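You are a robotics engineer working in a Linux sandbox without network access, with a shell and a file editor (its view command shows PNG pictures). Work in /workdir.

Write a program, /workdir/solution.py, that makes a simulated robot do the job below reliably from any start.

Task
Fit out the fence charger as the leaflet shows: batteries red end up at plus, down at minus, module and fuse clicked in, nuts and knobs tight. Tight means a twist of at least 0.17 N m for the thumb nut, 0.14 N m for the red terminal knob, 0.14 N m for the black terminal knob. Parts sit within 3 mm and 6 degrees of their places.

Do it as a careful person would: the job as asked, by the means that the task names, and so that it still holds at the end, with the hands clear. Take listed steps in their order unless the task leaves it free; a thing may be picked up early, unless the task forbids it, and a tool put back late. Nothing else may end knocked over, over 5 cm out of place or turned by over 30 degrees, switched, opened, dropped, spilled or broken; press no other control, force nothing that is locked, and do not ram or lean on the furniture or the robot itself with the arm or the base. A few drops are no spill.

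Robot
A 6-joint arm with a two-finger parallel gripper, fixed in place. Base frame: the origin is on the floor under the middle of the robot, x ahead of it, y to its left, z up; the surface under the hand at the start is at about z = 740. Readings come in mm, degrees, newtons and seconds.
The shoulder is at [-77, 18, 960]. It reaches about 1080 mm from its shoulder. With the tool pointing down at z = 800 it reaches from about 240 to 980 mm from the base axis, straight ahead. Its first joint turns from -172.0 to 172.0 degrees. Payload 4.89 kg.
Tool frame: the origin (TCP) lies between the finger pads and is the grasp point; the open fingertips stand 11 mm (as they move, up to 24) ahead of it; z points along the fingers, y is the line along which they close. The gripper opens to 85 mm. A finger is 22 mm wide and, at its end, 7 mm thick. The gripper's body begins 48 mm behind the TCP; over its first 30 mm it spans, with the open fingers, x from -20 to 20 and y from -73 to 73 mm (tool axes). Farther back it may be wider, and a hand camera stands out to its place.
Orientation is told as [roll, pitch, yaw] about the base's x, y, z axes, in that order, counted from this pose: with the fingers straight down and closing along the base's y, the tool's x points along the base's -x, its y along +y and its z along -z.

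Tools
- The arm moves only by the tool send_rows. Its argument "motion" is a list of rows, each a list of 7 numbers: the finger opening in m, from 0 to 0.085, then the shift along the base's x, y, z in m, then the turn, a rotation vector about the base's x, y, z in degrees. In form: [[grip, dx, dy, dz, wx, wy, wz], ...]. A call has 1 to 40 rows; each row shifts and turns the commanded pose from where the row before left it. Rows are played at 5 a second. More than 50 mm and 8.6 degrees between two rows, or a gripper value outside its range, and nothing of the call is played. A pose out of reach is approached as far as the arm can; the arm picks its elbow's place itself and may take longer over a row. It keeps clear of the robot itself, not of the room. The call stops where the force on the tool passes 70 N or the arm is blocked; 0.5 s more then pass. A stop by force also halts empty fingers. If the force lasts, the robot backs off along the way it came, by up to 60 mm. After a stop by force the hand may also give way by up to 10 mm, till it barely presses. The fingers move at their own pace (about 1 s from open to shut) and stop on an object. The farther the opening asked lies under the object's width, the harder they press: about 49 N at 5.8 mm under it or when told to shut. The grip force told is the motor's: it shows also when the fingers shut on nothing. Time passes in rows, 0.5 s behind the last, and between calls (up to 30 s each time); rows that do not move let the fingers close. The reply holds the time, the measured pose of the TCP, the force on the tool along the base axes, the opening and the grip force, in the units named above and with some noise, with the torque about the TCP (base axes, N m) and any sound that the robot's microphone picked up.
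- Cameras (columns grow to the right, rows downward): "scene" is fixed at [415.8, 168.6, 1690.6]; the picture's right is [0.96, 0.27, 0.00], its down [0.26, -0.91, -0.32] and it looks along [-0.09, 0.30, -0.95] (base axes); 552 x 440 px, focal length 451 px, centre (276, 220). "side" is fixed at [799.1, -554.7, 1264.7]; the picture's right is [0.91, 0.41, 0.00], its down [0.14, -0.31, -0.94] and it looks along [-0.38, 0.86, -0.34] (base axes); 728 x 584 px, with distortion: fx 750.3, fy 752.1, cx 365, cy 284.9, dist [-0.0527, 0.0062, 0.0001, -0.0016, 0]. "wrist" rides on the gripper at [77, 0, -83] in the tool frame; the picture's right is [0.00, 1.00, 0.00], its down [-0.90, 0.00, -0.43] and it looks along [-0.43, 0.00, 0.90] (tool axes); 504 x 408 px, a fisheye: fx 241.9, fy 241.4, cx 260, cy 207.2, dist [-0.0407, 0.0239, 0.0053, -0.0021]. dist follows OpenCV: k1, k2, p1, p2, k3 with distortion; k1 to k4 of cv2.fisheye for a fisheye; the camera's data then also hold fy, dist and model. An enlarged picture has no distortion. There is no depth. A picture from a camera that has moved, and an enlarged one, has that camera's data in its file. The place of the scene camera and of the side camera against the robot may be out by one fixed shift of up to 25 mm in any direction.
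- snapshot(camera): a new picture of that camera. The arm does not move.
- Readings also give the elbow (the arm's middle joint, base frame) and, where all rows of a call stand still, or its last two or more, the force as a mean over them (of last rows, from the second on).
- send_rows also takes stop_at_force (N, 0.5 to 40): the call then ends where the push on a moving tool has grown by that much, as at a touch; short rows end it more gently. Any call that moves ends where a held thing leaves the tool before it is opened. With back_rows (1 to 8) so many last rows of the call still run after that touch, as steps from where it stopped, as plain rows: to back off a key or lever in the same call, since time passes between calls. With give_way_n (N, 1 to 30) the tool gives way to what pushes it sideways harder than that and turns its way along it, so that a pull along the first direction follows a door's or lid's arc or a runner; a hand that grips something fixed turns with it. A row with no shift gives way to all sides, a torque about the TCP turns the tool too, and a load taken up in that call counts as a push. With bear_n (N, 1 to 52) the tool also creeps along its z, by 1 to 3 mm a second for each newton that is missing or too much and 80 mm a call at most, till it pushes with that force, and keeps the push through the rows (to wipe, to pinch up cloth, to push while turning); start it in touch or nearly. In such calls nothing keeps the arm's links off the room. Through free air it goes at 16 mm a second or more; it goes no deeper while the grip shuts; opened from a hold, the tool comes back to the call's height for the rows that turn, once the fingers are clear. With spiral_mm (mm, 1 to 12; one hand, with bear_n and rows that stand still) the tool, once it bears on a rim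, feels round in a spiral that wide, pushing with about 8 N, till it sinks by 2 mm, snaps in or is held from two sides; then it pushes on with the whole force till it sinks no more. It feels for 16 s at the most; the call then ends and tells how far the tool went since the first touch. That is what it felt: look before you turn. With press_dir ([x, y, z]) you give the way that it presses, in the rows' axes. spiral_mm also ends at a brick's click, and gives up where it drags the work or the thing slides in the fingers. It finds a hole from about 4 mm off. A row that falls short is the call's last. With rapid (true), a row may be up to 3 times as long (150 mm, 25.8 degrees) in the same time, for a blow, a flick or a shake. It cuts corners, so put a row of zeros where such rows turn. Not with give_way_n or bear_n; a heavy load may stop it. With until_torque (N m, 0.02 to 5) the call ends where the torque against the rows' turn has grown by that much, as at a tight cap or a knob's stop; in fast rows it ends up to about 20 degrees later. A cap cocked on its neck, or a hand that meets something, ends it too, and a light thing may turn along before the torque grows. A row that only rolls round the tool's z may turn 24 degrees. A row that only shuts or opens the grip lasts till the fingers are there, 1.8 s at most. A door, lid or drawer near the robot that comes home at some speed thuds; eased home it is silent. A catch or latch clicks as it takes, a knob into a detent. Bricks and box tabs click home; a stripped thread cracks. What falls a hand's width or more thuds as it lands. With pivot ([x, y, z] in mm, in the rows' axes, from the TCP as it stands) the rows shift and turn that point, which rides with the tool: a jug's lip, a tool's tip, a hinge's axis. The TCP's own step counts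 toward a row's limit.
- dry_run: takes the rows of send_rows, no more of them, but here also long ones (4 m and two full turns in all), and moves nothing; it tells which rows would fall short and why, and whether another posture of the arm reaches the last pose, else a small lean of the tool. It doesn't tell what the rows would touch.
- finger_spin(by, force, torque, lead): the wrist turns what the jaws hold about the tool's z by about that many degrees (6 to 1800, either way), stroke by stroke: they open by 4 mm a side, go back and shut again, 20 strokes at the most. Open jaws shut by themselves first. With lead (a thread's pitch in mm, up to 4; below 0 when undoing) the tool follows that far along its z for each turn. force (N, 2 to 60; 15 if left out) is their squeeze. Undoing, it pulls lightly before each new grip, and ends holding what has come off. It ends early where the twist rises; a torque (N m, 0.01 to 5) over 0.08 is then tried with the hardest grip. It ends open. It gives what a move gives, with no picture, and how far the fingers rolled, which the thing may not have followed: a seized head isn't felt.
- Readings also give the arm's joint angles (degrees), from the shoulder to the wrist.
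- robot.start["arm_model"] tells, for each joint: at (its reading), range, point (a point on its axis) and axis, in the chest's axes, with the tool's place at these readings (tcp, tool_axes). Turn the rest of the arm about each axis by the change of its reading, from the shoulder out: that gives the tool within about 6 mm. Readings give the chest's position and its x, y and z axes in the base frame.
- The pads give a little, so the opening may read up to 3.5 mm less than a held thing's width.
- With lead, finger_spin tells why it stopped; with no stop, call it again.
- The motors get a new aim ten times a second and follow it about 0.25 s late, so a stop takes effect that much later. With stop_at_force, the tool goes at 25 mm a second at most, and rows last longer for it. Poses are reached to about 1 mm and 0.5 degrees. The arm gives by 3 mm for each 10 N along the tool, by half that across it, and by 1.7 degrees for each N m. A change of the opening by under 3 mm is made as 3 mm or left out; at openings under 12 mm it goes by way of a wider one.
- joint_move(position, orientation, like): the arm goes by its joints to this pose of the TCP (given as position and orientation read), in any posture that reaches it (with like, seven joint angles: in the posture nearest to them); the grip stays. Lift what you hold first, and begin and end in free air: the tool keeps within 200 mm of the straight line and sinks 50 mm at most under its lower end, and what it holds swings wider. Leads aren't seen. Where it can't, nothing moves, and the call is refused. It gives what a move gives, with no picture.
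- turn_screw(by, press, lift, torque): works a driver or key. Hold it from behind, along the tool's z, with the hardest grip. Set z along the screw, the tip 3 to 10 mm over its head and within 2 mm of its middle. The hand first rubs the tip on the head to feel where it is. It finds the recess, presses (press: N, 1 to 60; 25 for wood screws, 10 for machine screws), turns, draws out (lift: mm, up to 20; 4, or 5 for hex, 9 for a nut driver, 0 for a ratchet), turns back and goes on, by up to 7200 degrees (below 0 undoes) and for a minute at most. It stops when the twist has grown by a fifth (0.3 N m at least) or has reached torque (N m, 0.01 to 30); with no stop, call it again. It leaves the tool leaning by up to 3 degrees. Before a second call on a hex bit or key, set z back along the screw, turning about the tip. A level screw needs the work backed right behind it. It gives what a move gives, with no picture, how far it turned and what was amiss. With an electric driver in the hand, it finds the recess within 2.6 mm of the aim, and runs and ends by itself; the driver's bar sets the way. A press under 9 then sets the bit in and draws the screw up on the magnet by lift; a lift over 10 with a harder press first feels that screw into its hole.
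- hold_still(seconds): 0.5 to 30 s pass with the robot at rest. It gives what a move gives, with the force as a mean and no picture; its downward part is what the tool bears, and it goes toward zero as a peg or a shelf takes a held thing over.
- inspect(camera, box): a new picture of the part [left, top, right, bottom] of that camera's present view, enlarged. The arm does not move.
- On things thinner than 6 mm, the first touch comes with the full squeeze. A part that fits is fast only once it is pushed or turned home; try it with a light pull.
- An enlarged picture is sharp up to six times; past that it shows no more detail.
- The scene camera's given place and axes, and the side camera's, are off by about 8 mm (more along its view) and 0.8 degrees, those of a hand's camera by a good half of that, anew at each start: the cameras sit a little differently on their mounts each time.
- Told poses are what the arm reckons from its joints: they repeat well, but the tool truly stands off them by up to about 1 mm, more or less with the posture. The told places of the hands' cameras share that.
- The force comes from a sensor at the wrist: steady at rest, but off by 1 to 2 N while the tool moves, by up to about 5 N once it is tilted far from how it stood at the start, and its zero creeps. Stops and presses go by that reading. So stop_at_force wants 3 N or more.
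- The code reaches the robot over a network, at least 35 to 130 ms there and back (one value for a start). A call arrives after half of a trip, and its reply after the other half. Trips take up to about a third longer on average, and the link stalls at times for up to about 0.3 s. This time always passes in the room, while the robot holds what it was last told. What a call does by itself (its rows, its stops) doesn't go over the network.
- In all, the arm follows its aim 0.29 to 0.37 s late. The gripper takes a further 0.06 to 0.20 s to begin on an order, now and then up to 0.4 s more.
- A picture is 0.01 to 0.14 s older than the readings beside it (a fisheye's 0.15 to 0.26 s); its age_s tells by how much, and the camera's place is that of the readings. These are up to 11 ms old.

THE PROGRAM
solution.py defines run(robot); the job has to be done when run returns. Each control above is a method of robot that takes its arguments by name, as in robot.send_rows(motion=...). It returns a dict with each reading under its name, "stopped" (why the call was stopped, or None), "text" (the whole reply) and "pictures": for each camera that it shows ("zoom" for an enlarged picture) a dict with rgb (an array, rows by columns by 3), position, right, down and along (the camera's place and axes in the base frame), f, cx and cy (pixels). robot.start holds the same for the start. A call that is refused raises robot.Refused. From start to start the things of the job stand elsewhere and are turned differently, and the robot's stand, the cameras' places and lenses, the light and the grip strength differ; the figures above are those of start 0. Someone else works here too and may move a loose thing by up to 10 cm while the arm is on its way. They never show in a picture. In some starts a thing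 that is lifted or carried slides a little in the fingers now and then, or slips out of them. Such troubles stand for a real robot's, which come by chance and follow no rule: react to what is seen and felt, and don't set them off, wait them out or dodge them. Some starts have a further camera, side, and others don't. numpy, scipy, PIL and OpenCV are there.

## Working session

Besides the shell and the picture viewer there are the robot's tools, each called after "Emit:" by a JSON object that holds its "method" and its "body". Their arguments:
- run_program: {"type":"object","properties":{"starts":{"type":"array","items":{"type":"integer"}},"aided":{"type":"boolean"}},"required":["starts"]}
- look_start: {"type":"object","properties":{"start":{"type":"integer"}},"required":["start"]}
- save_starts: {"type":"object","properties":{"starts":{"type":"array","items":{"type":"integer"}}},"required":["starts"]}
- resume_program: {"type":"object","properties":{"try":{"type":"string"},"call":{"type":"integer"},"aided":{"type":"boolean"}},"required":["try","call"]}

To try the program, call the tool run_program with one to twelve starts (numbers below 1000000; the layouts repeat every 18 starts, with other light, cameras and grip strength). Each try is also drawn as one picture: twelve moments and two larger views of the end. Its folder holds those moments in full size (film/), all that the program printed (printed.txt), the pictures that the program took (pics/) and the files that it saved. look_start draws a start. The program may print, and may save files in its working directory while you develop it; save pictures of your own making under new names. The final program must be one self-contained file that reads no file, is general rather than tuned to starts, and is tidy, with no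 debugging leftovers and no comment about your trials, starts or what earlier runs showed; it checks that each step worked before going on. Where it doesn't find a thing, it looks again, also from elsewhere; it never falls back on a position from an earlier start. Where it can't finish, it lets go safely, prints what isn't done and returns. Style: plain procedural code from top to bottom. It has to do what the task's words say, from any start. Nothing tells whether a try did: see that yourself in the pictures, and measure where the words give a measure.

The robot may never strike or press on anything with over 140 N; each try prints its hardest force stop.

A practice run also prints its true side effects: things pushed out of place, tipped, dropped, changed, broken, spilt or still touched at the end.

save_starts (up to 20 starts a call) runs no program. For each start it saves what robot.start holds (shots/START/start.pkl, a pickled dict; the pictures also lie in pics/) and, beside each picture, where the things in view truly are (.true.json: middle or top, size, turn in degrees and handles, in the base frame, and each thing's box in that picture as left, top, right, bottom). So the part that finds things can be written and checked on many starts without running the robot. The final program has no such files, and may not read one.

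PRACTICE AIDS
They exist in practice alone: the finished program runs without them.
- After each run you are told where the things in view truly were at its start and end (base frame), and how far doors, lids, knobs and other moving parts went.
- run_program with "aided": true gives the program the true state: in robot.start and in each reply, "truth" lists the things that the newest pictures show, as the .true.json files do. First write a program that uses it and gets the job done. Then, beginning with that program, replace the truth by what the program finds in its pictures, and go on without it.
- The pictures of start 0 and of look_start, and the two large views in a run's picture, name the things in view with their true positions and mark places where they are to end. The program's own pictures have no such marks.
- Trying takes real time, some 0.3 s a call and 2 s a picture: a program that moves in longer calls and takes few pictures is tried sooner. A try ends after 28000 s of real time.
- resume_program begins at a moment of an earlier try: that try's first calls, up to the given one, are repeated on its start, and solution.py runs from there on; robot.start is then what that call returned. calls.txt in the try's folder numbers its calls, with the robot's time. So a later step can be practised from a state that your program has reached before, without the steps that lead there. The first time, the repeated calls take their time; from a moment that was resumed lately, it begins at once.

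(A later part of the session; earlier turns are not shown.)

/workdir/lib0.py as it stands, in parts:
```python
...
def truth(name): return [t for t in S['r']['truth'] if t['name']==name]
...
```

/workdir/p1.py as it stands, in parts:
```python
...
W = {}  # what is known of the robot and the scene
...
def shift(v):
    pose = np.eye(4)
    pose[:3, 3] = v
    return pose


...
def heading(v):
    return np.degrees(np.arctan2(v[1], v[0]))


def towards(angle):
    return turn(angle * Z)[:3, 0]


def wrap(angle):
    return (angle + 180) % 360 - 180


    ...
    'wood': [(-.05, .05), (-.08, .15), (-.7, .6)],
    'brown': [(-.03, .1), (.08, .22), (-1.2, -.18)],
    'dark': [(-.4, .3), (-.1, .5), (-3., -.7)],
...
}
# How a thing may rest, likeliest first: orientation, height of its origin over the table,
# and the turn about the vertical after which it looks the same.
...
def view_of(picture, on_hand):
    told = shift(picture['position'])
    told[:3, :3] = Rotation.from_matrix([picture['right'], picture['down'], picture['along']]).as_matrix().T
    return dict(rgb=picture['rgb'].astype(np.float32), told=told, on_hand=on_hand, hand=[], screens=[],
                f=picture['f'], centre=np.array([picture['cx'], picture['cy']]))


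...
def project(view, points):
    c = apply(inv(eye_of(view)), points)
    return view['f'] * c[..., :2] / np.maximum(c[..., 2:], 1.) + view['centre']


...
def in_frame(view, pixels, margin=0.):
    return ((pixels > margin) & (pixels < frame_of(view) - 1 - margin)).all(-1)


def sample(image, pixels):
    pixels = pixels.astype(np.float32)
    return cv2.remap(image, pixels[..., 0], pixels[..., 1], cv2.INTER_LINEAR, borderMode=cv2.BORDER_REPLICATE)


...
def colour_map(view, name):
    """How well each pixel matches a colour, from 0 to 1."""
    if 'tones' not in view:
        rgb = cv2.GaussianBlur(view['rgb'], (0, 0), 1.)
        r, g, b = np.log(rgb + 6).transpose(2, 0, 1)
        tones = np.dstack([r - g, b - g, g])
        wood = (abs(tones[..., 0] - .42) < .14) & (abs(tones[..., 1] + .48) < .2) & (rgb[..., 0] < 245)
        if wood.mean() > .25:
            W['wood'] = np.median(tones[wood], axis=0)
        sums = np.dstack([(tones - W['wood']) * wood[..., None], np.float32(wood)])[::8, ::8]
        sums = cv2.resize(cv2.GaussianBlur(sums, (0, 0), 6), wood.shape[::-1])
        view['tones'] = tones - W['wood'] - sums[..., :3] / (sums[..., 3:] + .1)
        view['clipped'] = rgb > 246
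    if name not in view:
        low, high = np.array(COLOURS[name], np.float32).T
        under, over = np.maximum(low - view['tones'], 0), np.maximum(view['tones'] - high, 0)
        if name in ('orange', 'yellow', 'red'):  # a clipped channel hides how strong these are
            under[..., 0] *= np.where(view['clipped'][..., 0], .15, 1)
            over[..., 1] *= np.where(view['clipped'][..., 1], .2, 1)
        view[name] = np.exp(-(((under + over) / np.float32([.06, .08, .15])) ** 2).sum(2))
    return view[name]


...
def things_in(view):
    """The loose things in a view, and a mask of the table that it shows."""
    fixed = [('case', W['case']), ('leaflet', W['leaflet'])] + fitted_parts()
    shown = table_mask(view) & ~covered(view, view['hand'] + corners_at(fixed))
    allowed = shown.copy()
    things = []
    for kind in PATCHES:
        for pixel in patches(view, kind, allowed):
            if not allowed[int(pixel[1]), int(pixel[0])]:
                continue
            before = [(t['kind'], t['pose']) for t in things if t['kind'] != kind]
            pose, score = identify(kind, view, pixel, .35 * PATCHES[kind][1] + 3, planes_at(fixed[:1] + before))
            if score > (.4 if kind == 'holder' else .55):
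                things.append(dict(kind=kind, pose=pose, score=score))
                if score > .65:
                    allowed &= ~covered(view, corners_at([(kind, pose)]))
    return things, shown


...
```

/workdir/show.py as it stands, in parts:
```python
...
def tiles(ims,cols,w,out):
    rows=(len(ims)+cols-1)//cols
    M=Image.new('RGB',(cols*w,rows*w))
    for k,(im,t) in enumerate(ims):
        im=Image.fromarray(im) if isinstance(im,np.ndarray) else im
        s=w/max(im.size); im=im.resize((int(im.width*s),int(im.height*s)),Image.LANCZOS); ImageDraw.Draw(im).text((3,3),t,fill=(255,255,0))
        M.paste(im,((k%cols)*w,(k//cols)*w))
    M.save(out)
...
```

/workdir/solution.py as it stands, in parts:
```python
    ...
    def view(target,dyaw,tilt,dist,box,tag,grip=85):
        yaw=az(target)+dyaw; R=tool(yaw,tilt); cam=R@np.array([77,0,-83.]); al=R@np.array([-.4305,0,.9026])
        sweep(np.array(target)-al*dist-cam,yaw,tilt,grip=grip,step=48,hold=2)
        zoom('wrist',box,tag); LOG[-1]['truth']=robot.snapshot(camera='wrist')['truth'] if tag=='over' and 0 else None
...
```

```bash
cd /workdir && cat t5.py && cat show.py && cat solution.py && ls runs | head -40 && ls start0/pics
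```

```text
from p1 import *
import pickle,json,time
from show import tiles
cal=pickle.load(open('cal.pkl','rb'))
def draw(im,v,kind,pose,col=(0,255,255)):
    _,u,_,_,seen=outline(kind,pose,v)
    for q in u[seen]: cv2.circle(im,tuple(np.round(q*4).astype(int)),3,col,-1,shift=2)
def fingers(l):
    T=shift(l['p']); T[:3,:3]=l['R']; g=l['gap']/2
    return [apply(T,block(22,14,-30,11,y=s*(g+7))) for s in(-1,1)]+[apply(T,block(40,34,-55,-26,y=s*(g+15))) for s in(-1,1)]
N={'battery':'battery','cover':'battery cover','nut':'thumb nut','module':'pulse module','fuse':'blade fuse','red knob':'red terminal knob','black knob':'black terminal knob'}
H={'battery':30.75,'cover':21.25,'nut':7,'module':24,'fuse':16,'red knob':11,'black knob':11,'holder':0}
ims=[]; good={}; bad={}
for s in cal:
    L=pickle.load(open(f'runs/008_start{s}/log.pkl','rb')); T=json.load(open(f'runs/008_start{s}/truth.json')); W.clear(); W['mount'],case=cal[s]; W['table']=case[2,3]-48
    W.update(case=case,leaflet=shift([0,0,-2000]),fitted=[],wood=np.float32([.39,-.44,4.5]))
    print(s,end=' ')
    for l in L[4:7]+L[1:2]:
        t0=time.time(); v=view_of(l['pic'],True); v['hand']=fingers(l); v['screens']=[planes_of(f) for f in v['hand']]; im=l['pic']['rgb'].copy()
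        th,shown=things_in(v)
        for t in T:
            k=[k for k in N if N[k]==t['name']]; u=project(v,np.array(t['centre']))
            if k and in_frame(v,u,25) and cv2.erode(np.uint8(shown),np.ones((15,15)))[int(u[1]),int(u[0])] and not any(x['kind']==k[0] and norm(apply(x['pose'],[0,0,H[k[0]]])-t['centre'])<20 for x in th): print('MISS',k,l['tag'],sample(v['tones'],u[None,None])[0,0].round(2),end=' ')
        for t in th:
            kind,p,sc=t.values(); c=apply(p,[0,0,H[kind]]); e=min([norm(c-t['centre']) for t in T if t['name']==N.get(kind)]+[999])
            (good if e<12 else bad).setdefault(kind,[]).append((round(sc,2),round(e,1),s))
            draw(im,v,kind,p,(0,255,255) if e<12 else (255,0,255))
        ims.append((im,f'{s} {time.time()-t0:.1f}s'))
print()
for k in PATCHES:
    g=sorted(good.get(k,[])); b=sorted(bad.get(k,[]))[::-1]
    print(k,len(g),np.array(g[:4]).tolist(),np.median([x[0] for x in g]) if g else 0,'| bad',len(b),np.array(b[:5]).tolist())
tiles([ims[i] for i in (1,3,5,7,13,14,21,22,29,30,37,38)],4,400,'v/a.png')
import sys,pickle,glob
from PIL import Image, ImageDraw
import numpy as np
def tiles(ims,cols,w,out):
    rows=(len(ims)+cols-1)//cols
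    M=Image.new('RGB',(cols*w,rows*w))
    for k,(im,t) in enumerate(ims):
        im=Image.fromarray(im) if isinstance(im,np.ndarray) else im
        s=w/max(im.size); im=im.resize((int(im.width*s),int(im.height*s)),Image.LANCZOS); ImageDraw.Draw(im).text((3,3),t,fill=(255,255,0))
        M.paste(im,((k%cols)*w,(k//cols)*w))
    M.save(out)
if __name__=='__main__':
    ims=[]
    for s in [20,21,22,23,24,26,27,28,29,30]:
        L=pickle.load(open(f'runs/008_start{s}/log.pkl','rb'))
        for i in eval(sys.argv[1]): ims.append((L[i]['pic']['rgb'],f'{s} {L[i]["tag"]}'))
    tiles(ims,int(sys.argv[2]),int(sys.argv[3]),'v/a.png')
import sys,time,json; sys.path.insert(0,'/workdir')
from lib0 import *
def run(robot):
    init(robot); S['st']=robot.start; t0=time.time()
    TT=robot.start['truth']; json.dump(TT,open('truth.json','w'))
    T={t['name']:t for t in TT}
    c=np.array(T['fence charger case']['centre'])+[0,0,3]
    az=lambda p: np.degrees(np.arctan2(p[1],p[0]-60))-11
    def view(target,dyaw,tilt,dist,box,tag,grip=85):
        yaw=az(target)+dyaw; R=tool(yaw,tilt); cam=R@np.array([77,0,-83.]); al=R@np.array([-.4305,0,.9026])
        sweep(np.array(target)-al*dist-cam,yaw,tilt,grip=grip,step=48,hold=2)
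        zoom('wrist',box,tag); LOG[-1]['truth']=robot.snapshot(camera='wrist')['truth'] if tag=='over' and 0 else None
    B=[130,60,390,320]
    view(c,0,-20,340,B,'case'); view(c,95,-15,320,B,'case'); view(c,-95,-15,320,B,'case'); view(c,0,15,290,B,'case')
    cy=T['fence charger case']['yaw']; u=hd(cy)
    if np.cross(u,c)[2]<0: u=-u
    v=np.array([-u[1],u[0],0])
    for a in (-230,80,390):
        p=c+u*a-v*10; p[2]=740
        view(p,0,-10,460,[120,10,400,290],'over')
    snap('wrist','fish')
    for n in ['battery cover','pulse module','blade fuse','black terminal knob','red terminal knob','thumb nut']:
        if n not in T: continue
        p=np.array(T[n]['centre']); yaw=az(p); R=tool(yaw)
        sweep(p+Z*(150 if n=='battery cover' else 125),yaw,0,grip=85,step=48,hold=2); wz(p,105 if n=='battery cover' else 60,n)
    p=np.array([t for t in TT if t['name']=='battery'][1]['centre']); yaw=T['battery']['yaw']+90
    sweep(p+Z*120-hd(yaw)*60,yaw,35,grip=44,step=48,hold=2); wz(p,100,'battery')
    json.dump(robot.snapshot(camera='scene')['truth'],open('truth_end.json','w'))
    print(round(time.time()-t0), time.strftime('%H:%M:%S'))
002_start0
003_start0
004_start0
005_start0
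006_start0
007_start0
008_start19
008_start20
008_start21
008_start22
008_start23
008_start24
008_start25
008_start26
008_start27
008_start28
008_start29
008_start30
000_scene.json
000_scene.png
000_side.json
000_side.png
000_wrist.json
000_wrist.png
```

View /workdir/start0/pics/000_side.png

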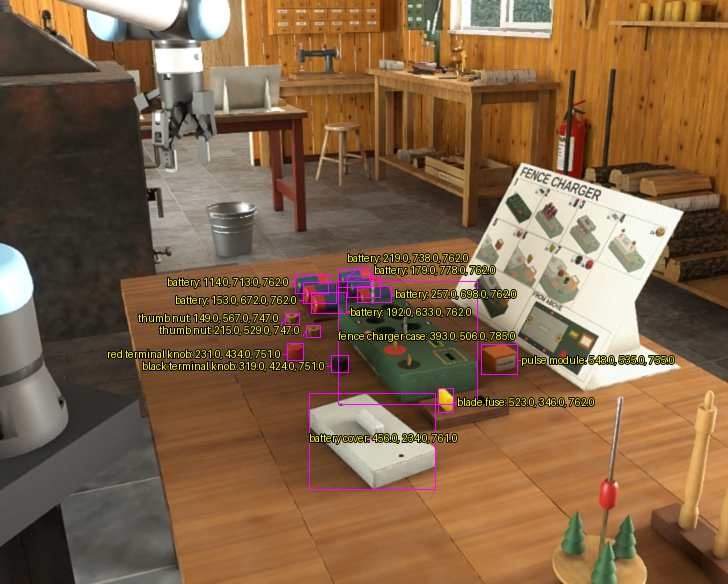

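```bash
cd /workdir && cat > t10.py <<'E'
import pickle,json,glob,numpy as np,cv2
from p1 import *
from show import tiles
ims=[]
for s in range(18):
    st=pickle.load(open(f'shots/{s}/start.pkl','rb'))
    T=json.load(open(glob.glob(f'shots/{s}/pics/*scene.true.json')[0]))
    if isinstance(T,dict): T=T.get('things',T)
    c=[t for t in T if 'case' in t['name']][0]
    v=view_of(st['pictures']['scene'],False)
    C=np.array(c['centre']); u=towards(c['yaw']);
    if np.cross(u,C)[2]<0: u=-u
    w=np.array([-u[1],u[0],0])
    a,b=np.meshgrid(np.arange(-520,680,2.5),np.arange(400,-400,-2.5))
    G=C*[1,1,0]+[0,0,750]+a[...,None]*u+b[...,None]*w
    im=sample(v['rgb'],project(v,G)).astype(np.uint8)
    r=np.array([60,0,0])-C; 
    ims.append((im,f'{s} case {C[:2].round()} robot at u{r@u:.0f} v{r@w:.0f} yaw{c["yaw"]:.0f}'))
from PIL import Image,ImageDraw
M=Image.new('RGB',(480*3,320*6))
for k,(im,t) in enumerate(ims):
    im=Image.fromarray(im); ImageDraw.Draw(im).text((3,3),t,fill=(255,255,0)); M.paste(im,((k%3)*480,(k//3)*320))
M.save('v/a.png')
print(T[:3])
E
python t10.py; sed -n 1,80p lib0.py
```

```text
[{'name': 'fence charger case', 'centre': [628.0, 121.0, 785.0], 'size': [300.0, 124.0, 90.0], 'yaw': -89.0, 'tilt': 0, 'foot_top_z': [740.0, 830.0], 'box': [171, 100, 303, 254]}, {'name': 'battery', 'centre': [535.0, 473.0, 762.0], 'size': [33.0, 33.0, 62.0], 'yaw': -90.0, 'tilt': 90, 'foot_top_z': [745.0, 780.0], 'box': [157, 333, 193, 366]}, {'name': 'battery', 'centre': [533.0, 417.0, 762.0], 'size': [33.0, 33.0, 62.0], 'yaw': -90.0, 'tilt': 90, 'foot_top_z': [745.0, 780.0], 'box': [174, 308, 210, 340]}]
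import numpy as np, pickle, cv2
from scipy.spatial.transform import Rotation as Rot
R0 = np.diag([-1., 1., -1.])
S = {}
LOG = []
def rz(a): return Rot.from_euler('z', a, degrees=True).as_matrix()
def ry(a): return Rot.from_euler('y', a, degrees=True).as_matrix()
def rx(a): return Rot.from_euler('x', a, degrees=True).as_matrix()
def tool(yaw, tilt=0.): return rz(yaw) @ ry(-tilt) @ R0   # tilt>0: fingers point away, camera low
def note(r):
    if 'position' in r:
        S['p'] = np.array(r['position'], float)
        S['R'] = Rot.from_euler('xyz', r['orientation'], degrees=True).as_matrix() @ R0
        S['r'] = r
    return r
def init(robot):
    S['robot'] = robot; note(robot.start); S['grip'] = min(85., robot.start['finger_gap'])
def rows(m, **k): return note(S['robot'].send_rows(motion=[[float(x) for x in r] for r in m], **k))
def goto(p, R=None, grip=None, step=40., turn=8., hold=0, **k):
    if grip is not None: S['grip'] = grip
    R = S['R'] if R is None else R
    d = np.array(p, float) - S['p']; w = Rot.from_matrix(R @ S['R'].T).as_rotvec(degrees=True)
    n = int(max(1, np.ceil(np.linalg.norm(d)/step), np.ceil(np.linalg.norm(w)/turn)))
    m = [[S['grip']/1000, *(d/n/1000), *(w/n)]]*n + [[S['grip']/1000,0,0,0,0,0,0]]*hold
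    while m:
        r = rows(m[:40], **k); m = m[40:]
        if r['stopped']: break
    return r
def brief(r, tag=''):
    print(tag, 't', r['clock'], 'p', r['position'], 'o', r['orientation'], 'F', r['wrist_force'], 'T', r['wrist_torque'], 'gap', r['finger_gap'], r['grip_force'], 'stop', r['stopped'],
      {k:v for k,v in r.items() if k not in ('stopped','text','clock','position','orientation','wrist_force','wrist_torque','finger_gap','grip_force','joint angles','elbow',"joints allow a turn about the tool's z of",'chest position','chest axes','truth','pictures')} or '')
def keep(pic, tag):
    LOG.append(dict(tag=tag, pic=pic, p=S['p'].copy(), R=S['R'].copy(), gap=S['r']['finger_gap'], q=S['r']['joint angles']))
    pickle.dump(LOG, open('log.pkl','wb')); return pic
def snap(cam, tag=''): return keep(S['robot'].snapshot(camera=cam)['pictures'][cam], tag)
def zoom(cam, box, tag=''): return keep(S['robot'].inspect(camera=cam, box=[int(round(b)) for b in box])['pictures']['zoom'], tag)
def project(pic, P):
    d = np.atleast_2d(P) - pic['position']
    c = d @ np.array([pic['right'], pic['down'], pic['along']]).T
    if pic.get('model') == 'fisheye':
        r = np.hypot(c[:,0], c[:,1]); t = np.arctan2(r, c[:,2]); k = pic['dist']
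        s = t*(1+k[0]*t**2+k[1]*t**4+k[2]*t**6+k[3]*t**8)/np.maximum(r,1e-9)
        return np.c_[pic['f']*c[:,0]*s+pic['cx'], pic['fy']*c[:,1]*s+pic['cy']]
    return np.c_[pic['f']*c[:,0]/c[:,2]+pic['cx'], pic['f']*c[:,1]/c[:,2]+pic['cy']]
def wrist_now(start):
    w = dict(start['pictures']['wrist']); Rs = Rot.from_euler('xyz', start['orientation'], degrees=True).as_matrix() @ R0
    T = S['R'] @ Rs.T
    w['position'] = S['p'] + T @ (w['position'] - np.array(start['position']))
    for k in ('right','down','along'): w[k] = T @ w[k]
    return w
def zoom_at(cam, base, P, half, tag=''):
    u = project(base, P)[0]
    return zoom(cam, [u[0]-half, u[1]-half, u[0]+half, u[1]+half], tag)
def truth(name): return [t for t in S['r']['truth'] if t['name']==name]
def sweep(p, yaw, tilt, grip=None, step=40., hold=0):
    if grip is not None: S['grip']=grip
    y0,t0=S.get('yt',(0.,0.)); p0=S['p'].copy(); p=np.array(p,float)
    n=int(max(1,np.ceil(np.linalg.norm(p-p0)/step),np.ceil(np.hypot(yaw-y0,tilt-t0)/7.5)))
    m=[]; Rp=S['R']
    for i in range(1,n+1):
        R=tool(y0+(yaw-y0)*i/n,t0+(tilt-t0)*i/n); m.append([S['grip']/1000,*((p-p0)/n/1000),*Rot.from_matrix(R@Rp.T).as_rotvec(degrees=True)]); Rp=R
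    m+=[[S['grip']/1000,0,0,0,0,0,0]]*hold
    while m:
        r=rows(m[:40]); m=m[40:]
        if r['stopped']: break
    S['yt']=(yaw,tilt); return r
def jaws(g,n=1):
    S['grip']=g; return rows([[g/1000,0,0,0,0,0,0]]*n)
Z=np.array([0,0,1.])
def hd(a): return rz(a)[:,0]
CASE=np.array([392.9,506.8,788.]); CR=rz(-45.92)
def cp(x,y,z=0): return CASE+CR@np.array([x,y,z])
def side(P,half=45,tag='side'): return zoom_at('side',S['robot'].start['pictures']['side'],P,half,tag)
def wz(P,half=70,tag='wz'): return zoom_at('wrist',wrist_now(S['robot'].start),P,half,tag)
import pickle as _pk
def resume(robot, yt):
    init(robot); S['yt']=yt; st=_pk.load(open('/workdir/shots/0/start.pkl','rb'))
    S['st']=st
def side(P,half=45,tag='side'): return zoom_at('side',S['st']['pictures']['side'],P,half,tag)
def wz(P,half=70,tag='wz'): return zoom_at('wrist',wrist_now(S['st']),P,half,tag)
```

View /workdir/v/a.png

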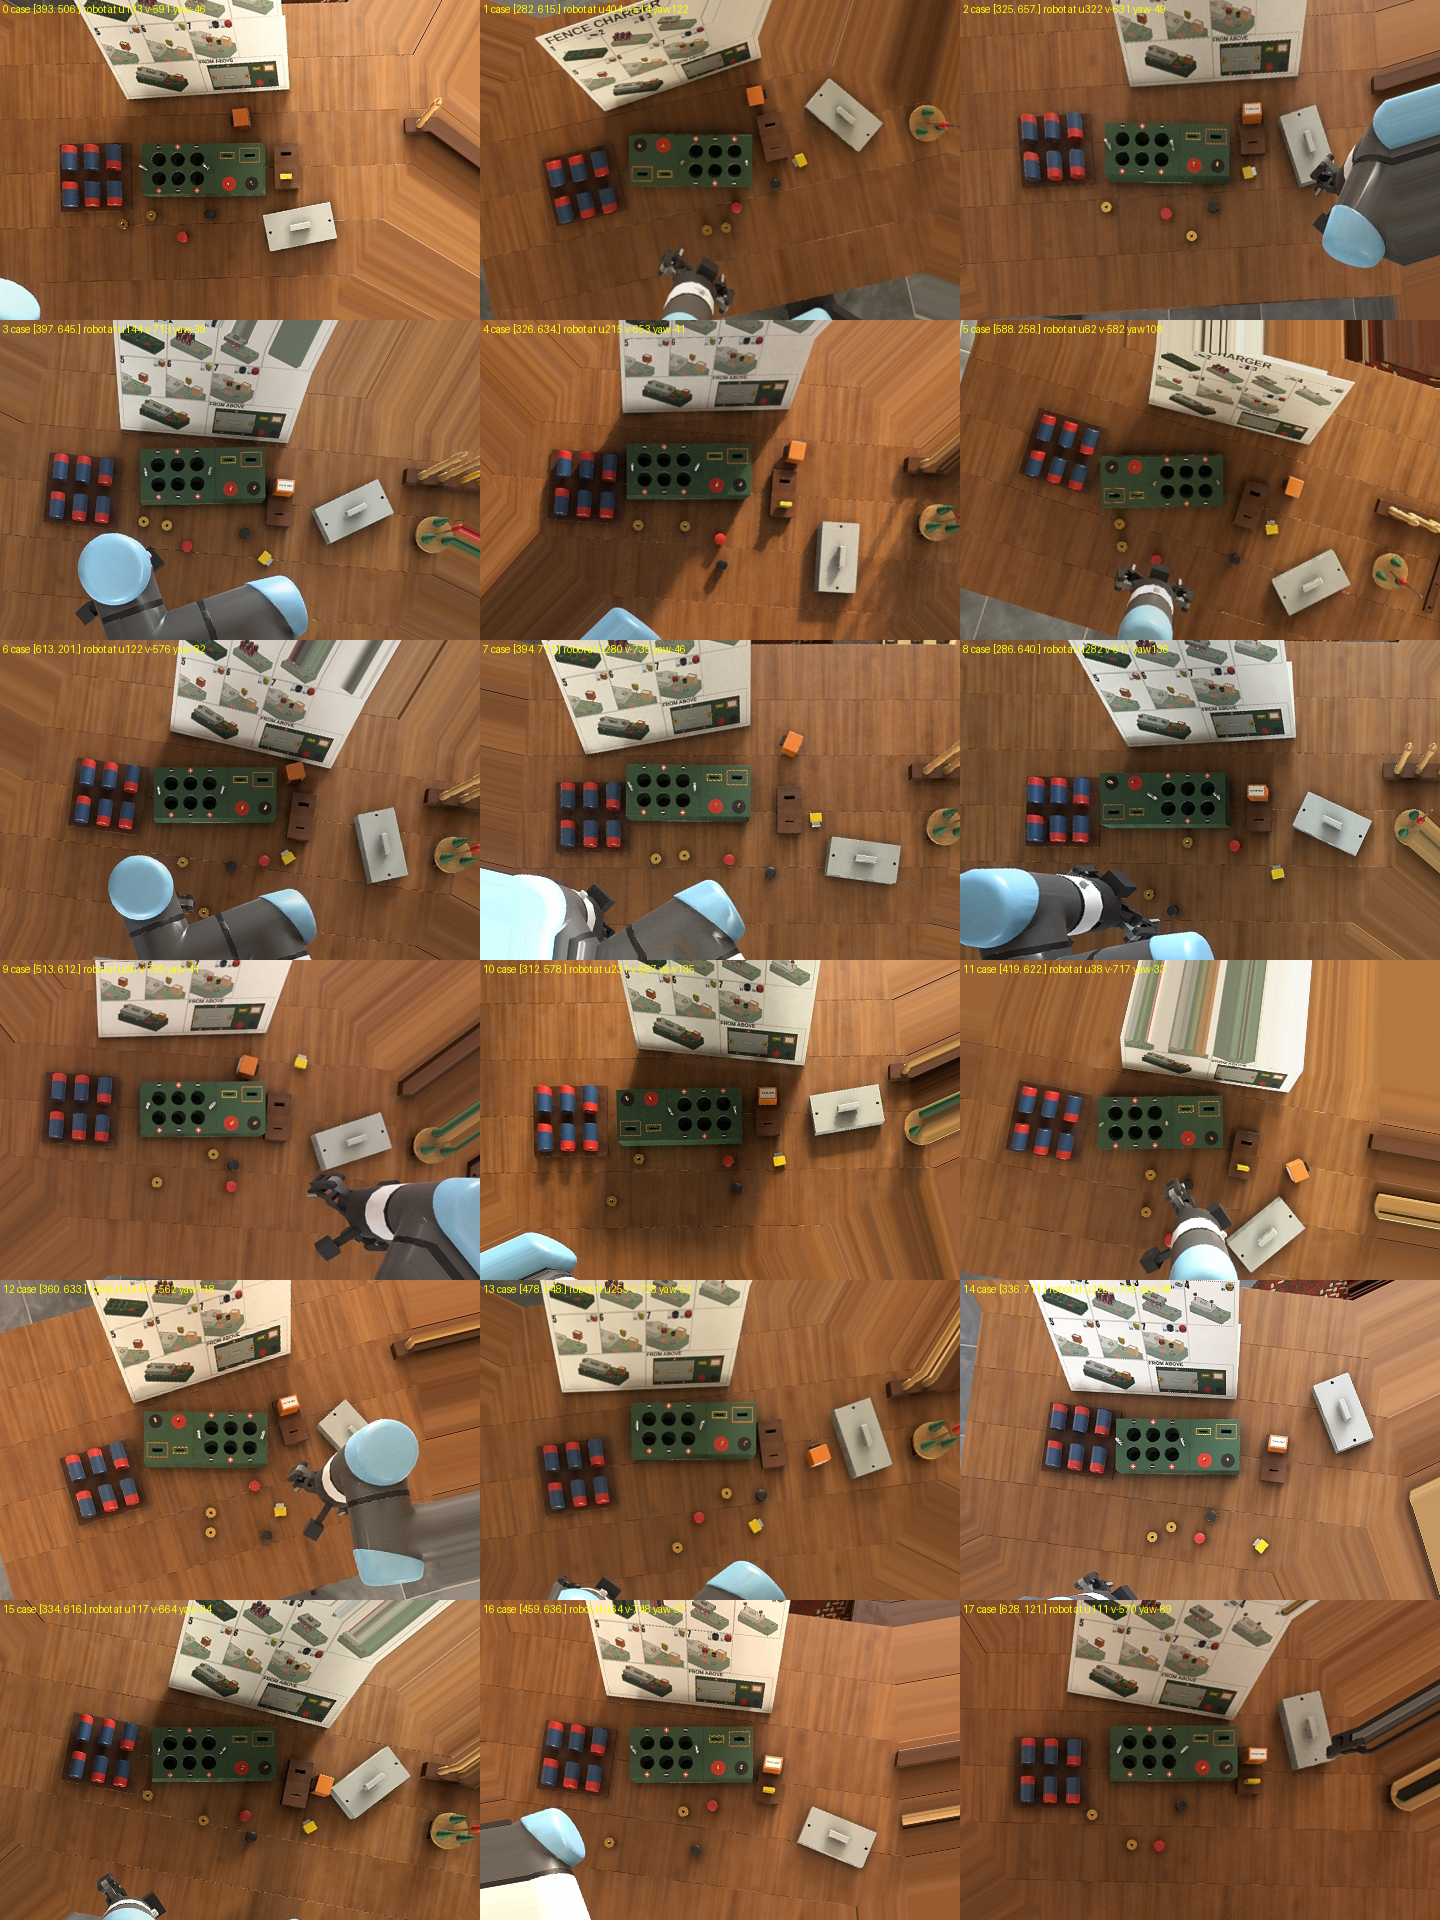

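```bash
cd /workdir && cat > t11.py <<'E'
import pickle,json,glob,numpy as np,cv2
from p1 import *
L=pickle.load(open('runs/008_start29/log.pkl','rb'))
for l in L[:1]+L[4:5]+L[7:10]:
    p=l['pic']; print(l['tag'],(l['R'].T@p['along']).round(3),(l['R'].T@(p['position']-l['p'])).round(1),round(p['f'],1),round(p['cx'],1),round(p['cy'],1),p['rgb'].shape)
l=[l for l in L if l['tag']=='pulse module'][0]; im=l['pic']['rgb']; print(im[230:280:20,230:280:20].reshape(-1,3).tolist(),im[10,10],im.max((0,1)))
T=json.load(open('runs/008_start29/truth.json')); c=[t for t in T if t['name']=='pulse module'][0]['centre']
W['mount']=np.eye(4)
for l in L[4:7]:
    v=view_of(l['pic'],True); u=project(v,np.array(c)).astype(int)
    if in_frame(v,u,5): print(l['pic']['rgb'][u[1],u[0]],np.median(l['pic']['rgb'],axis=(0,1)))
job=('battery','fence','thumb','pulse','blade','red term','black term')
for s in range(18):
    T=[]
    for f in glob.glob(f'shots/{s}/pics/*.true.json'): T+=json.load(open(f))
    T={(t['name'],tuple(t['centre'])):t for t in T}.values()
    c=[t for t in T if 'case' in t['name']][0]; C=np.array(c['centre']); u=towards(c['yaw'])
    if np.cross(u,C)[2]<0: u=-u
    w=np.array([-u[1],u[0],0])
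    print(s,[(t['name'][:9],int((t['centre']-C)@u),int((t['centre']-C)@w),*map(int,t['size']),int(wrap(t['yaw']-heading(u)))) for t in T if not t['name'].startswith(job) or 'cover' in t['name']])
st=pickle.load(open('shots/3/start.pkl','rb')); print(st['arm_model'], st['chest position'], [k for k in st])
E
python t11.py
```

```text
case [-0.432 -0.002  0.902] [ 77.7   0.2 -82.8] 351.7 251.8 293.2 (504, 504, 3)
over [-0.431 -0.001  0.902] [ 77.1   0.4 -82.8] 271.0 251.8 373.6 (504, 504, 3)
fish [-0.432 -0.002  0.902] [ 77.5   0.  -82.9] 241.9 260.0 207.2 (408, 504, 3)
battery cover [-0.433 -0.002  0.901] [ 77.7  -0.1 -83. ] 470.0 249.0 332.9 (504, 504, 3)
pulse module [-0.433 -0.001  0.901] [ 77.8  -0.1 -82.7] 947.7 251.8 348.0 (504, 504, 3)
[[254, 166, 76], [255, 171, 81], [254, 168, 79], [255, 168, 79], [254, 168, 80], [253, 169, 80], [255, 170, 82], [254, 170, 82], [255, 171, 83]] [183 119  70] [255 255 229]
[254 199 116] [164. 107.  66.]
[255 180  96] [170. 116.  71.]Traceback (most recent call last):
  File "/workdir/t11.py", line 16, in <module>
    T={(t['name'],tuple(t['centre'])):t for t in T}.values()
        ~^^^^^^^^
TypeError: string indices must be integers, not 'str'
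```

```bash
cd /workdir && sed -i "s/for f in glob.glob(f'shots\/{s}\/pics\/\*.true.json'): T+=json.load(open(f))/for f in glob.glob(f'shots\/{s}\/pics\/*.true.json'): J=json.load(open(f)); T+=J['things'] if isinstance(J,dict) else J/" t11.py && python t11.py | tail -20
```

```text
[255 180  96] [170. 116.  71.]
0 [('battery c', 239, -143, 172, 92, 43, -169)]
1 [('battery c', 379, 113, 172, 92, 43, -39)]
2 [('battery c', 343, 26, 172, 92, 43, -71), ('tree spin', 583, 41, 88, 88, 220, 4)]
3 [('battery c', 374, -89, 172, 92, 43, 25)]
4 [('battery c', 373, -210, 172, 92, 43, 87)]
5 [('battery c', 372, -260, 172, 92, 43, 26)]
6 [('battery c', 419, -123, 172, 92, 43, -78)]
7 [('battery c', 434, -156, 172, 92, 43, 173)]
8 [('battery c', 405, -55, 172, 92, 43, -25)]
9 [('battery c', 378, -76, 172, 92, 43, -162)]
10 [('battery c', 408, 16, 172, 92, 43, -171)]
11 [('battery c', 255, -283, 172, 92, 43, -142), ('leaflet', 129, 195, 420, 193, 265, -9)]
12 [('battery c', 371, 13, 172, 92, 43, -47)]
13 [('battery c', 419, -16, 172, 92, 43, -71)]
14 [('battery c', 402, 88, 172, 92, 43, 112)]
15 [('battery c', 392, -69, 172, 92, 43, -143)]
16 [('battery c', 360, -201, 172, 92, 43, 158)]
17 [('battery c', 332, 61, 172, 92, 43, 104), ('pillar', 537, 52, 18, 18, 177, -1)]
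{'at': [68.95, 2.94, 0.0, 98.2, 101.16, 89.99, 68.95], 'range': [[-170.0, 170.0], [-95.0, 112.0], [0.0, 0.0], [2.0, 164.0], [-66.0, 273.0], [-170.0, 170.0], [-175.0, 175.0]], 'point': [[60.0, 0.0, 0.0], [-68.8, 49.6, 0.0], [-68.8, 49.6, 0.0], [61.3, 22.8, 424.4], [199.4, 381.8, 348.8], [80.9, 427.4, 348.8], [116.8, 520.8, 248.8]], 'axis': [[0.0, 0.0, 1.0], [-0.9333, 0.3592, 0.0], [0.0, 0.0, 0.0], [-0.9333, 0.3592, 0.0], [0.9333, -0.3592, 0.0], [-0.3592, -0.9333, -0.0005], [0.0, 0.0005, -1.0]], 'slides': [False, False, False, False, False, False, False], 'tcp': [116.8, 520.9, 106.8], 'tool_axes': [[-1.0, -0.0001, 0.0], [-0.0001, 1.0, 0.0005], [0.0, 0.0005, -1.0]]} [0.0, -0.1, 960.1] ['stopped', 'text', 'clock', 'position', 'orientation', 'wrist_force', 'wrist_torque', 'finger_gap', 'grip_force', 'joint angles', 'elbow', 'chest position', 'chest axes', 'pictures', 'arm_model']
```

```bash
cd /workdir && python - <<'E'
s=open('p1.py').read()
s=s.replace("""            under[..., 0] *= np.where(view['clipped'][..., 0], .15, 1)
            over[..., 1] *= np.where(view['clipped'][..., 1], .2, 1)
""","""            under[..., 0] *= np.where(view['clipped'], .08, 1)
            over[..., 1] *= np.where(view['clipped'], .3, 1)
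""").replace("view['clipped'] = rgb > 246","view['clipped'] = rgb[..., 0] > 246")
s=s.replace("'brown': [(-.03, .1), (.08, .22), (-1.2, -.18)],","'brown': [(-.03, .12), (.04, .22), (-1.2, -.15)],")
open('p1.py','w').write(s)
E
cat > t12.py <<'E'
from p1 import *
import pickle,json,time
from show import tiles
cal=pickle.load(open('cal.pkl','rb'))
exec(open('t5.py').read().split("N={")[0].split("cal=pickle.load(open('cal.pkl','rb'))")[1])
ims=[]
for s in cal:
    L=pickle.load(open(f'runs/008_start{s}/log.pkl','rb')); W.clear(); W['mount'],case=cal[s]; W['table']=case[2,3]-48
    W.update(case=case,leaflet=shift([0,0,-2000]),fitted=[],wood=np.float32([.39,-.44,4.5]))
    l=L[6]; v=view_of(l['pic'],True); im=l['pic']['rgb'].copy()
    u=case[:3,0]*np.sign(np.cross(case[:3,0],case[:3,3])[2]); c=project(v,case[:3,3]+u*210-[0,0,32]).astype(int)
    colour_map(v,'wood'); t=v['tones']
    x0=np.clip(c[0]-75,0,354); y0=np.clip(c[1]-75,0,354); sl=np.s_[y0:y0+150,x0:x0+150]
    ims.append((im[sl],str(s)))
    ims.append((np.clip(128+t[sl]*[600,600,150],0,255).astype(np.uint8),''))
tiles(ims,6,250,'v/a.png')
E
python t12.py
```

```text
(no output)
```

View /workdir/v/a.png

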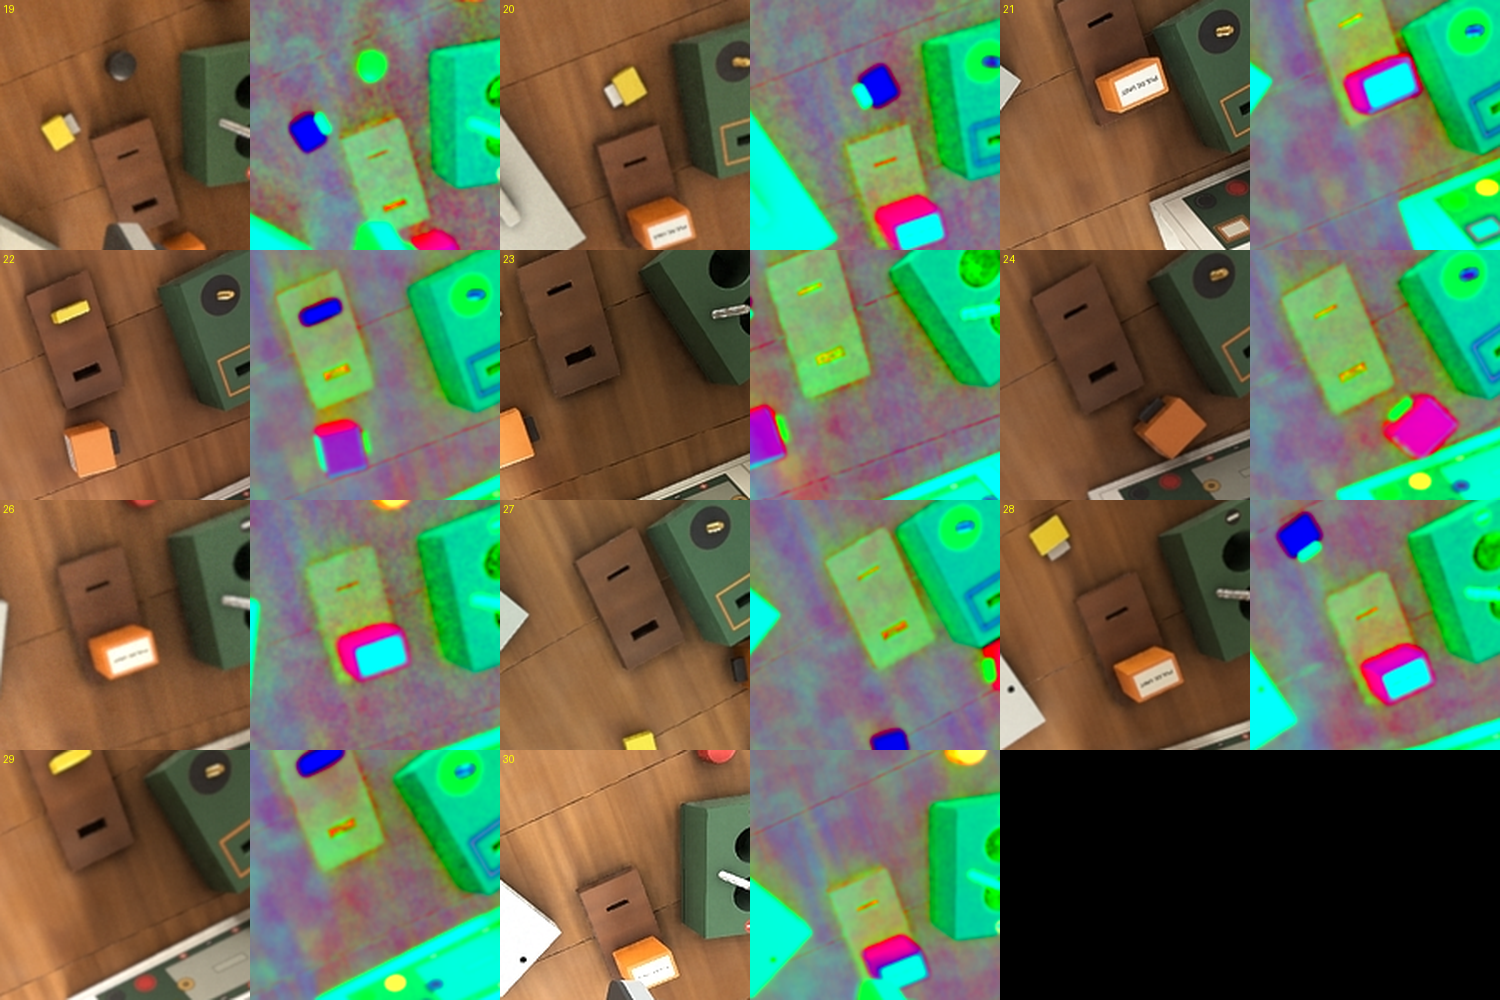

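```bash
cd /workdir && python - <<'E'
s=open('p1.py').read()
s=s.replace("'brown': [(-.03, .12), (.04, .22), (-1.2, -.15)],","'brown': [(-.02, .12), (.14, .22), (-1.2, -.08)],")
s=s.replace("if score > (.4 if kind == 'holder' else .55):","if score > LEAST_SCORE.get(kind, .55):")
s=s.replace("# How a thing may rest,","LEAST_SCORE = {'cover': .7, 'module': .46, 'holder': .35}\n# How a thing may rest,")
open('p1.py','w').write(s)
s=open('t5.py').read()
s=s.replace("tiles([ims[i] for i in (1,3,5,7,13,14,21,22,29,30,37,38)],4,400,'v/a.png')","tiles([ims[i] for i in range(2,44,4)]+[ims[1]],4,400,'v/a.png'); print(bad['holder'])")
open('t5.py','w').write(s)
E
python t5.py
```

```text
19 MISS ['battery'] over [-0.51  0.64  0.13] 20 MISS ['battery'] over [-0.37  0.61  0.11] MISS ['battery'] case [-0.6   0.62  0.36] 21 22 23 MISS ['battery'] over [-0.32  0.61  0.19] 24 MISS ['battery'] over [-0.44  0.63  0.09] MISS ['battery'] over [-0.33  0.6  -0.04] 26 27 MISS ['battery'] over [-0.47  0.62  0.04] MISS ['module'] over [ 0.17 -0.29  0.3 ] 28 MISS ['battery'] over [-0.53  0.69  0.18] 29 MISS ['battery'] over [-0.45  0.65  0.09] 30 
battery 127 [[0.56, 2.0, 21.0], [0.56, 7.7, 26.0], [0.57, 7.9, 29.0], [0.58, 4.3, 22.0]] 0.79 | bad 5 [[0.75, 12.2, 24.0], [0.65, 13.1, 30.0], [0.64, 14.9, 26.0], [0.58, 19.6, 24.0], [0.58, 12.3, 21.0]]
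cover 21 [[0.86, 0.9, 22.0], [0.86, 3.3, 24.0], [0.89, 1.5, 20.0], [0.95, 2.7, 27.0]] 0.98 | bad 4 [[0.8, 16.7, 28.0], [0.79, 596.7, 19.0], [0.73, 574.2, 22.0], [0.72, 571.9, 30.0]]
module 30 [[0.5, 2.5, 27.0], [0.57, 0.5, 22.0], [0.6, 10.5, 24.0], [0.61, 0.8, 29.0]] 0.66 | bad 1 [[0.66, 29.4, 27.0]]
fuse 34 [[0.73, 2.0, 24.0], [0.74, 0.5, 29.0], [0.8, 0.7, 19.0], [0.8, 0.7, 30.0]] 0.895 | bad 0 []
nut 72 [[0.76, 4.6, 27.0], [0.79, 1.1, 26.0], [0.8, 0.7, 29.0], [0.81, 1.4, 19.0]] 0.91 | bad 4 [[0.68, 790.9, 23.0], [0.63, 839.4, 23.0], [0.61, 909.3, 23.0], [0.61, 696.9, 29.0]]
red knob 43 [[0.63, 2.0, 19.0], [0.66, 0.9, 28.0], [0.71, 3.1, 21.0], [0.74, 1.6, 20.0]] 0.87 | bad 29 [[0.86, 313.3, 30.0], [0.83, 326.5, 22.0], [0.78, 671.2, 23.0], [0.78, 303.5, 20.0], [0.77, 679.5, 21.0]]
black knob 41 [[0.6, 2.9, 27.0], [0.64, 0.3, 26.0], [0.64, 0.9, 19.0], [0.64, 1.6, 20.0]] 0.72 | bad 5 [[0.64, 393.1, 20.0], [0.62, 343.0, 23.0], [0.59, 320.4, 21.0], [0.57, 452.3, 30.0], [0.56, 411.4, 22.0]]
holder 0 [] 0 | bad 45 [[0.73, 999.0, 27.0], [0.72, 999.0, 27.0], [0.7, 999.0, 19.0], [0.7, 999.0, 19.0], [0.67, 999.0, 24.0]]
[(np.float64(0.7), 999, 19), (np.float64(0.7), 999, 19), (np.float64(0.37), 999, 19), (np.float64(0.39), 999, 20), (np.float64(0.58), 999, 20), (np.float64(0.61), 999, 20), (np.float64(0.53), 999, 20), (np.float64(0.47), 999, 20), (np.float64(0.36), 999, 21), (np.float64(0.57), 999, 21), (np.float64(0.4), 999, 21), (np.float64(0.36), 999, 21), (np.float64(0.66), 999, 22), (np.float64(0.49), 999, 22), (np.float64(0.37), 999, 22), (np.float64(0.62), 999, 23), (np.float64(0.53), 999, 23), (np.float64(0.35), 999, 23), (np.float64(0.46), 999, 23), (np.float64(0.67), 999, 24), (np.float64(0.6), 999, 24), (np.float64(0.39), 999, 24), (np.float64(0.43), 999, 26), (np.float64(0.41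), 999, 26), (np.float64(0.72), 999, 27), (np.float64(0.39), 999, 27), (np.float64(0.73), 999, 27), (np.float64(0.45), 999, 27), (np.float64(0.47), 999, 27), (np.float64(0.6), 999, 28), (np.float64(0.57), 999, 28), (np.float64(0.46), 999, 28), (np.float64(0.39), 999, 28), (np.float64(0.56), 999, 29), (np.float64(0.42), 999, 29), (np.float64(0.55), 999, 29), (np.float64(0.36), 999, 29), (np.float64(0.47), 999, 29), (np.float64(0.5), 999, 30), (np.float64(0.36), 999, 30), (np.float64(0.63), 999, 30), (np.float64(0.41), 999, 30), (np.float64(0.36), 999, 30), (np.float64(0.39), 999, 30), (np.float64(0.46), 999, 30)]
```

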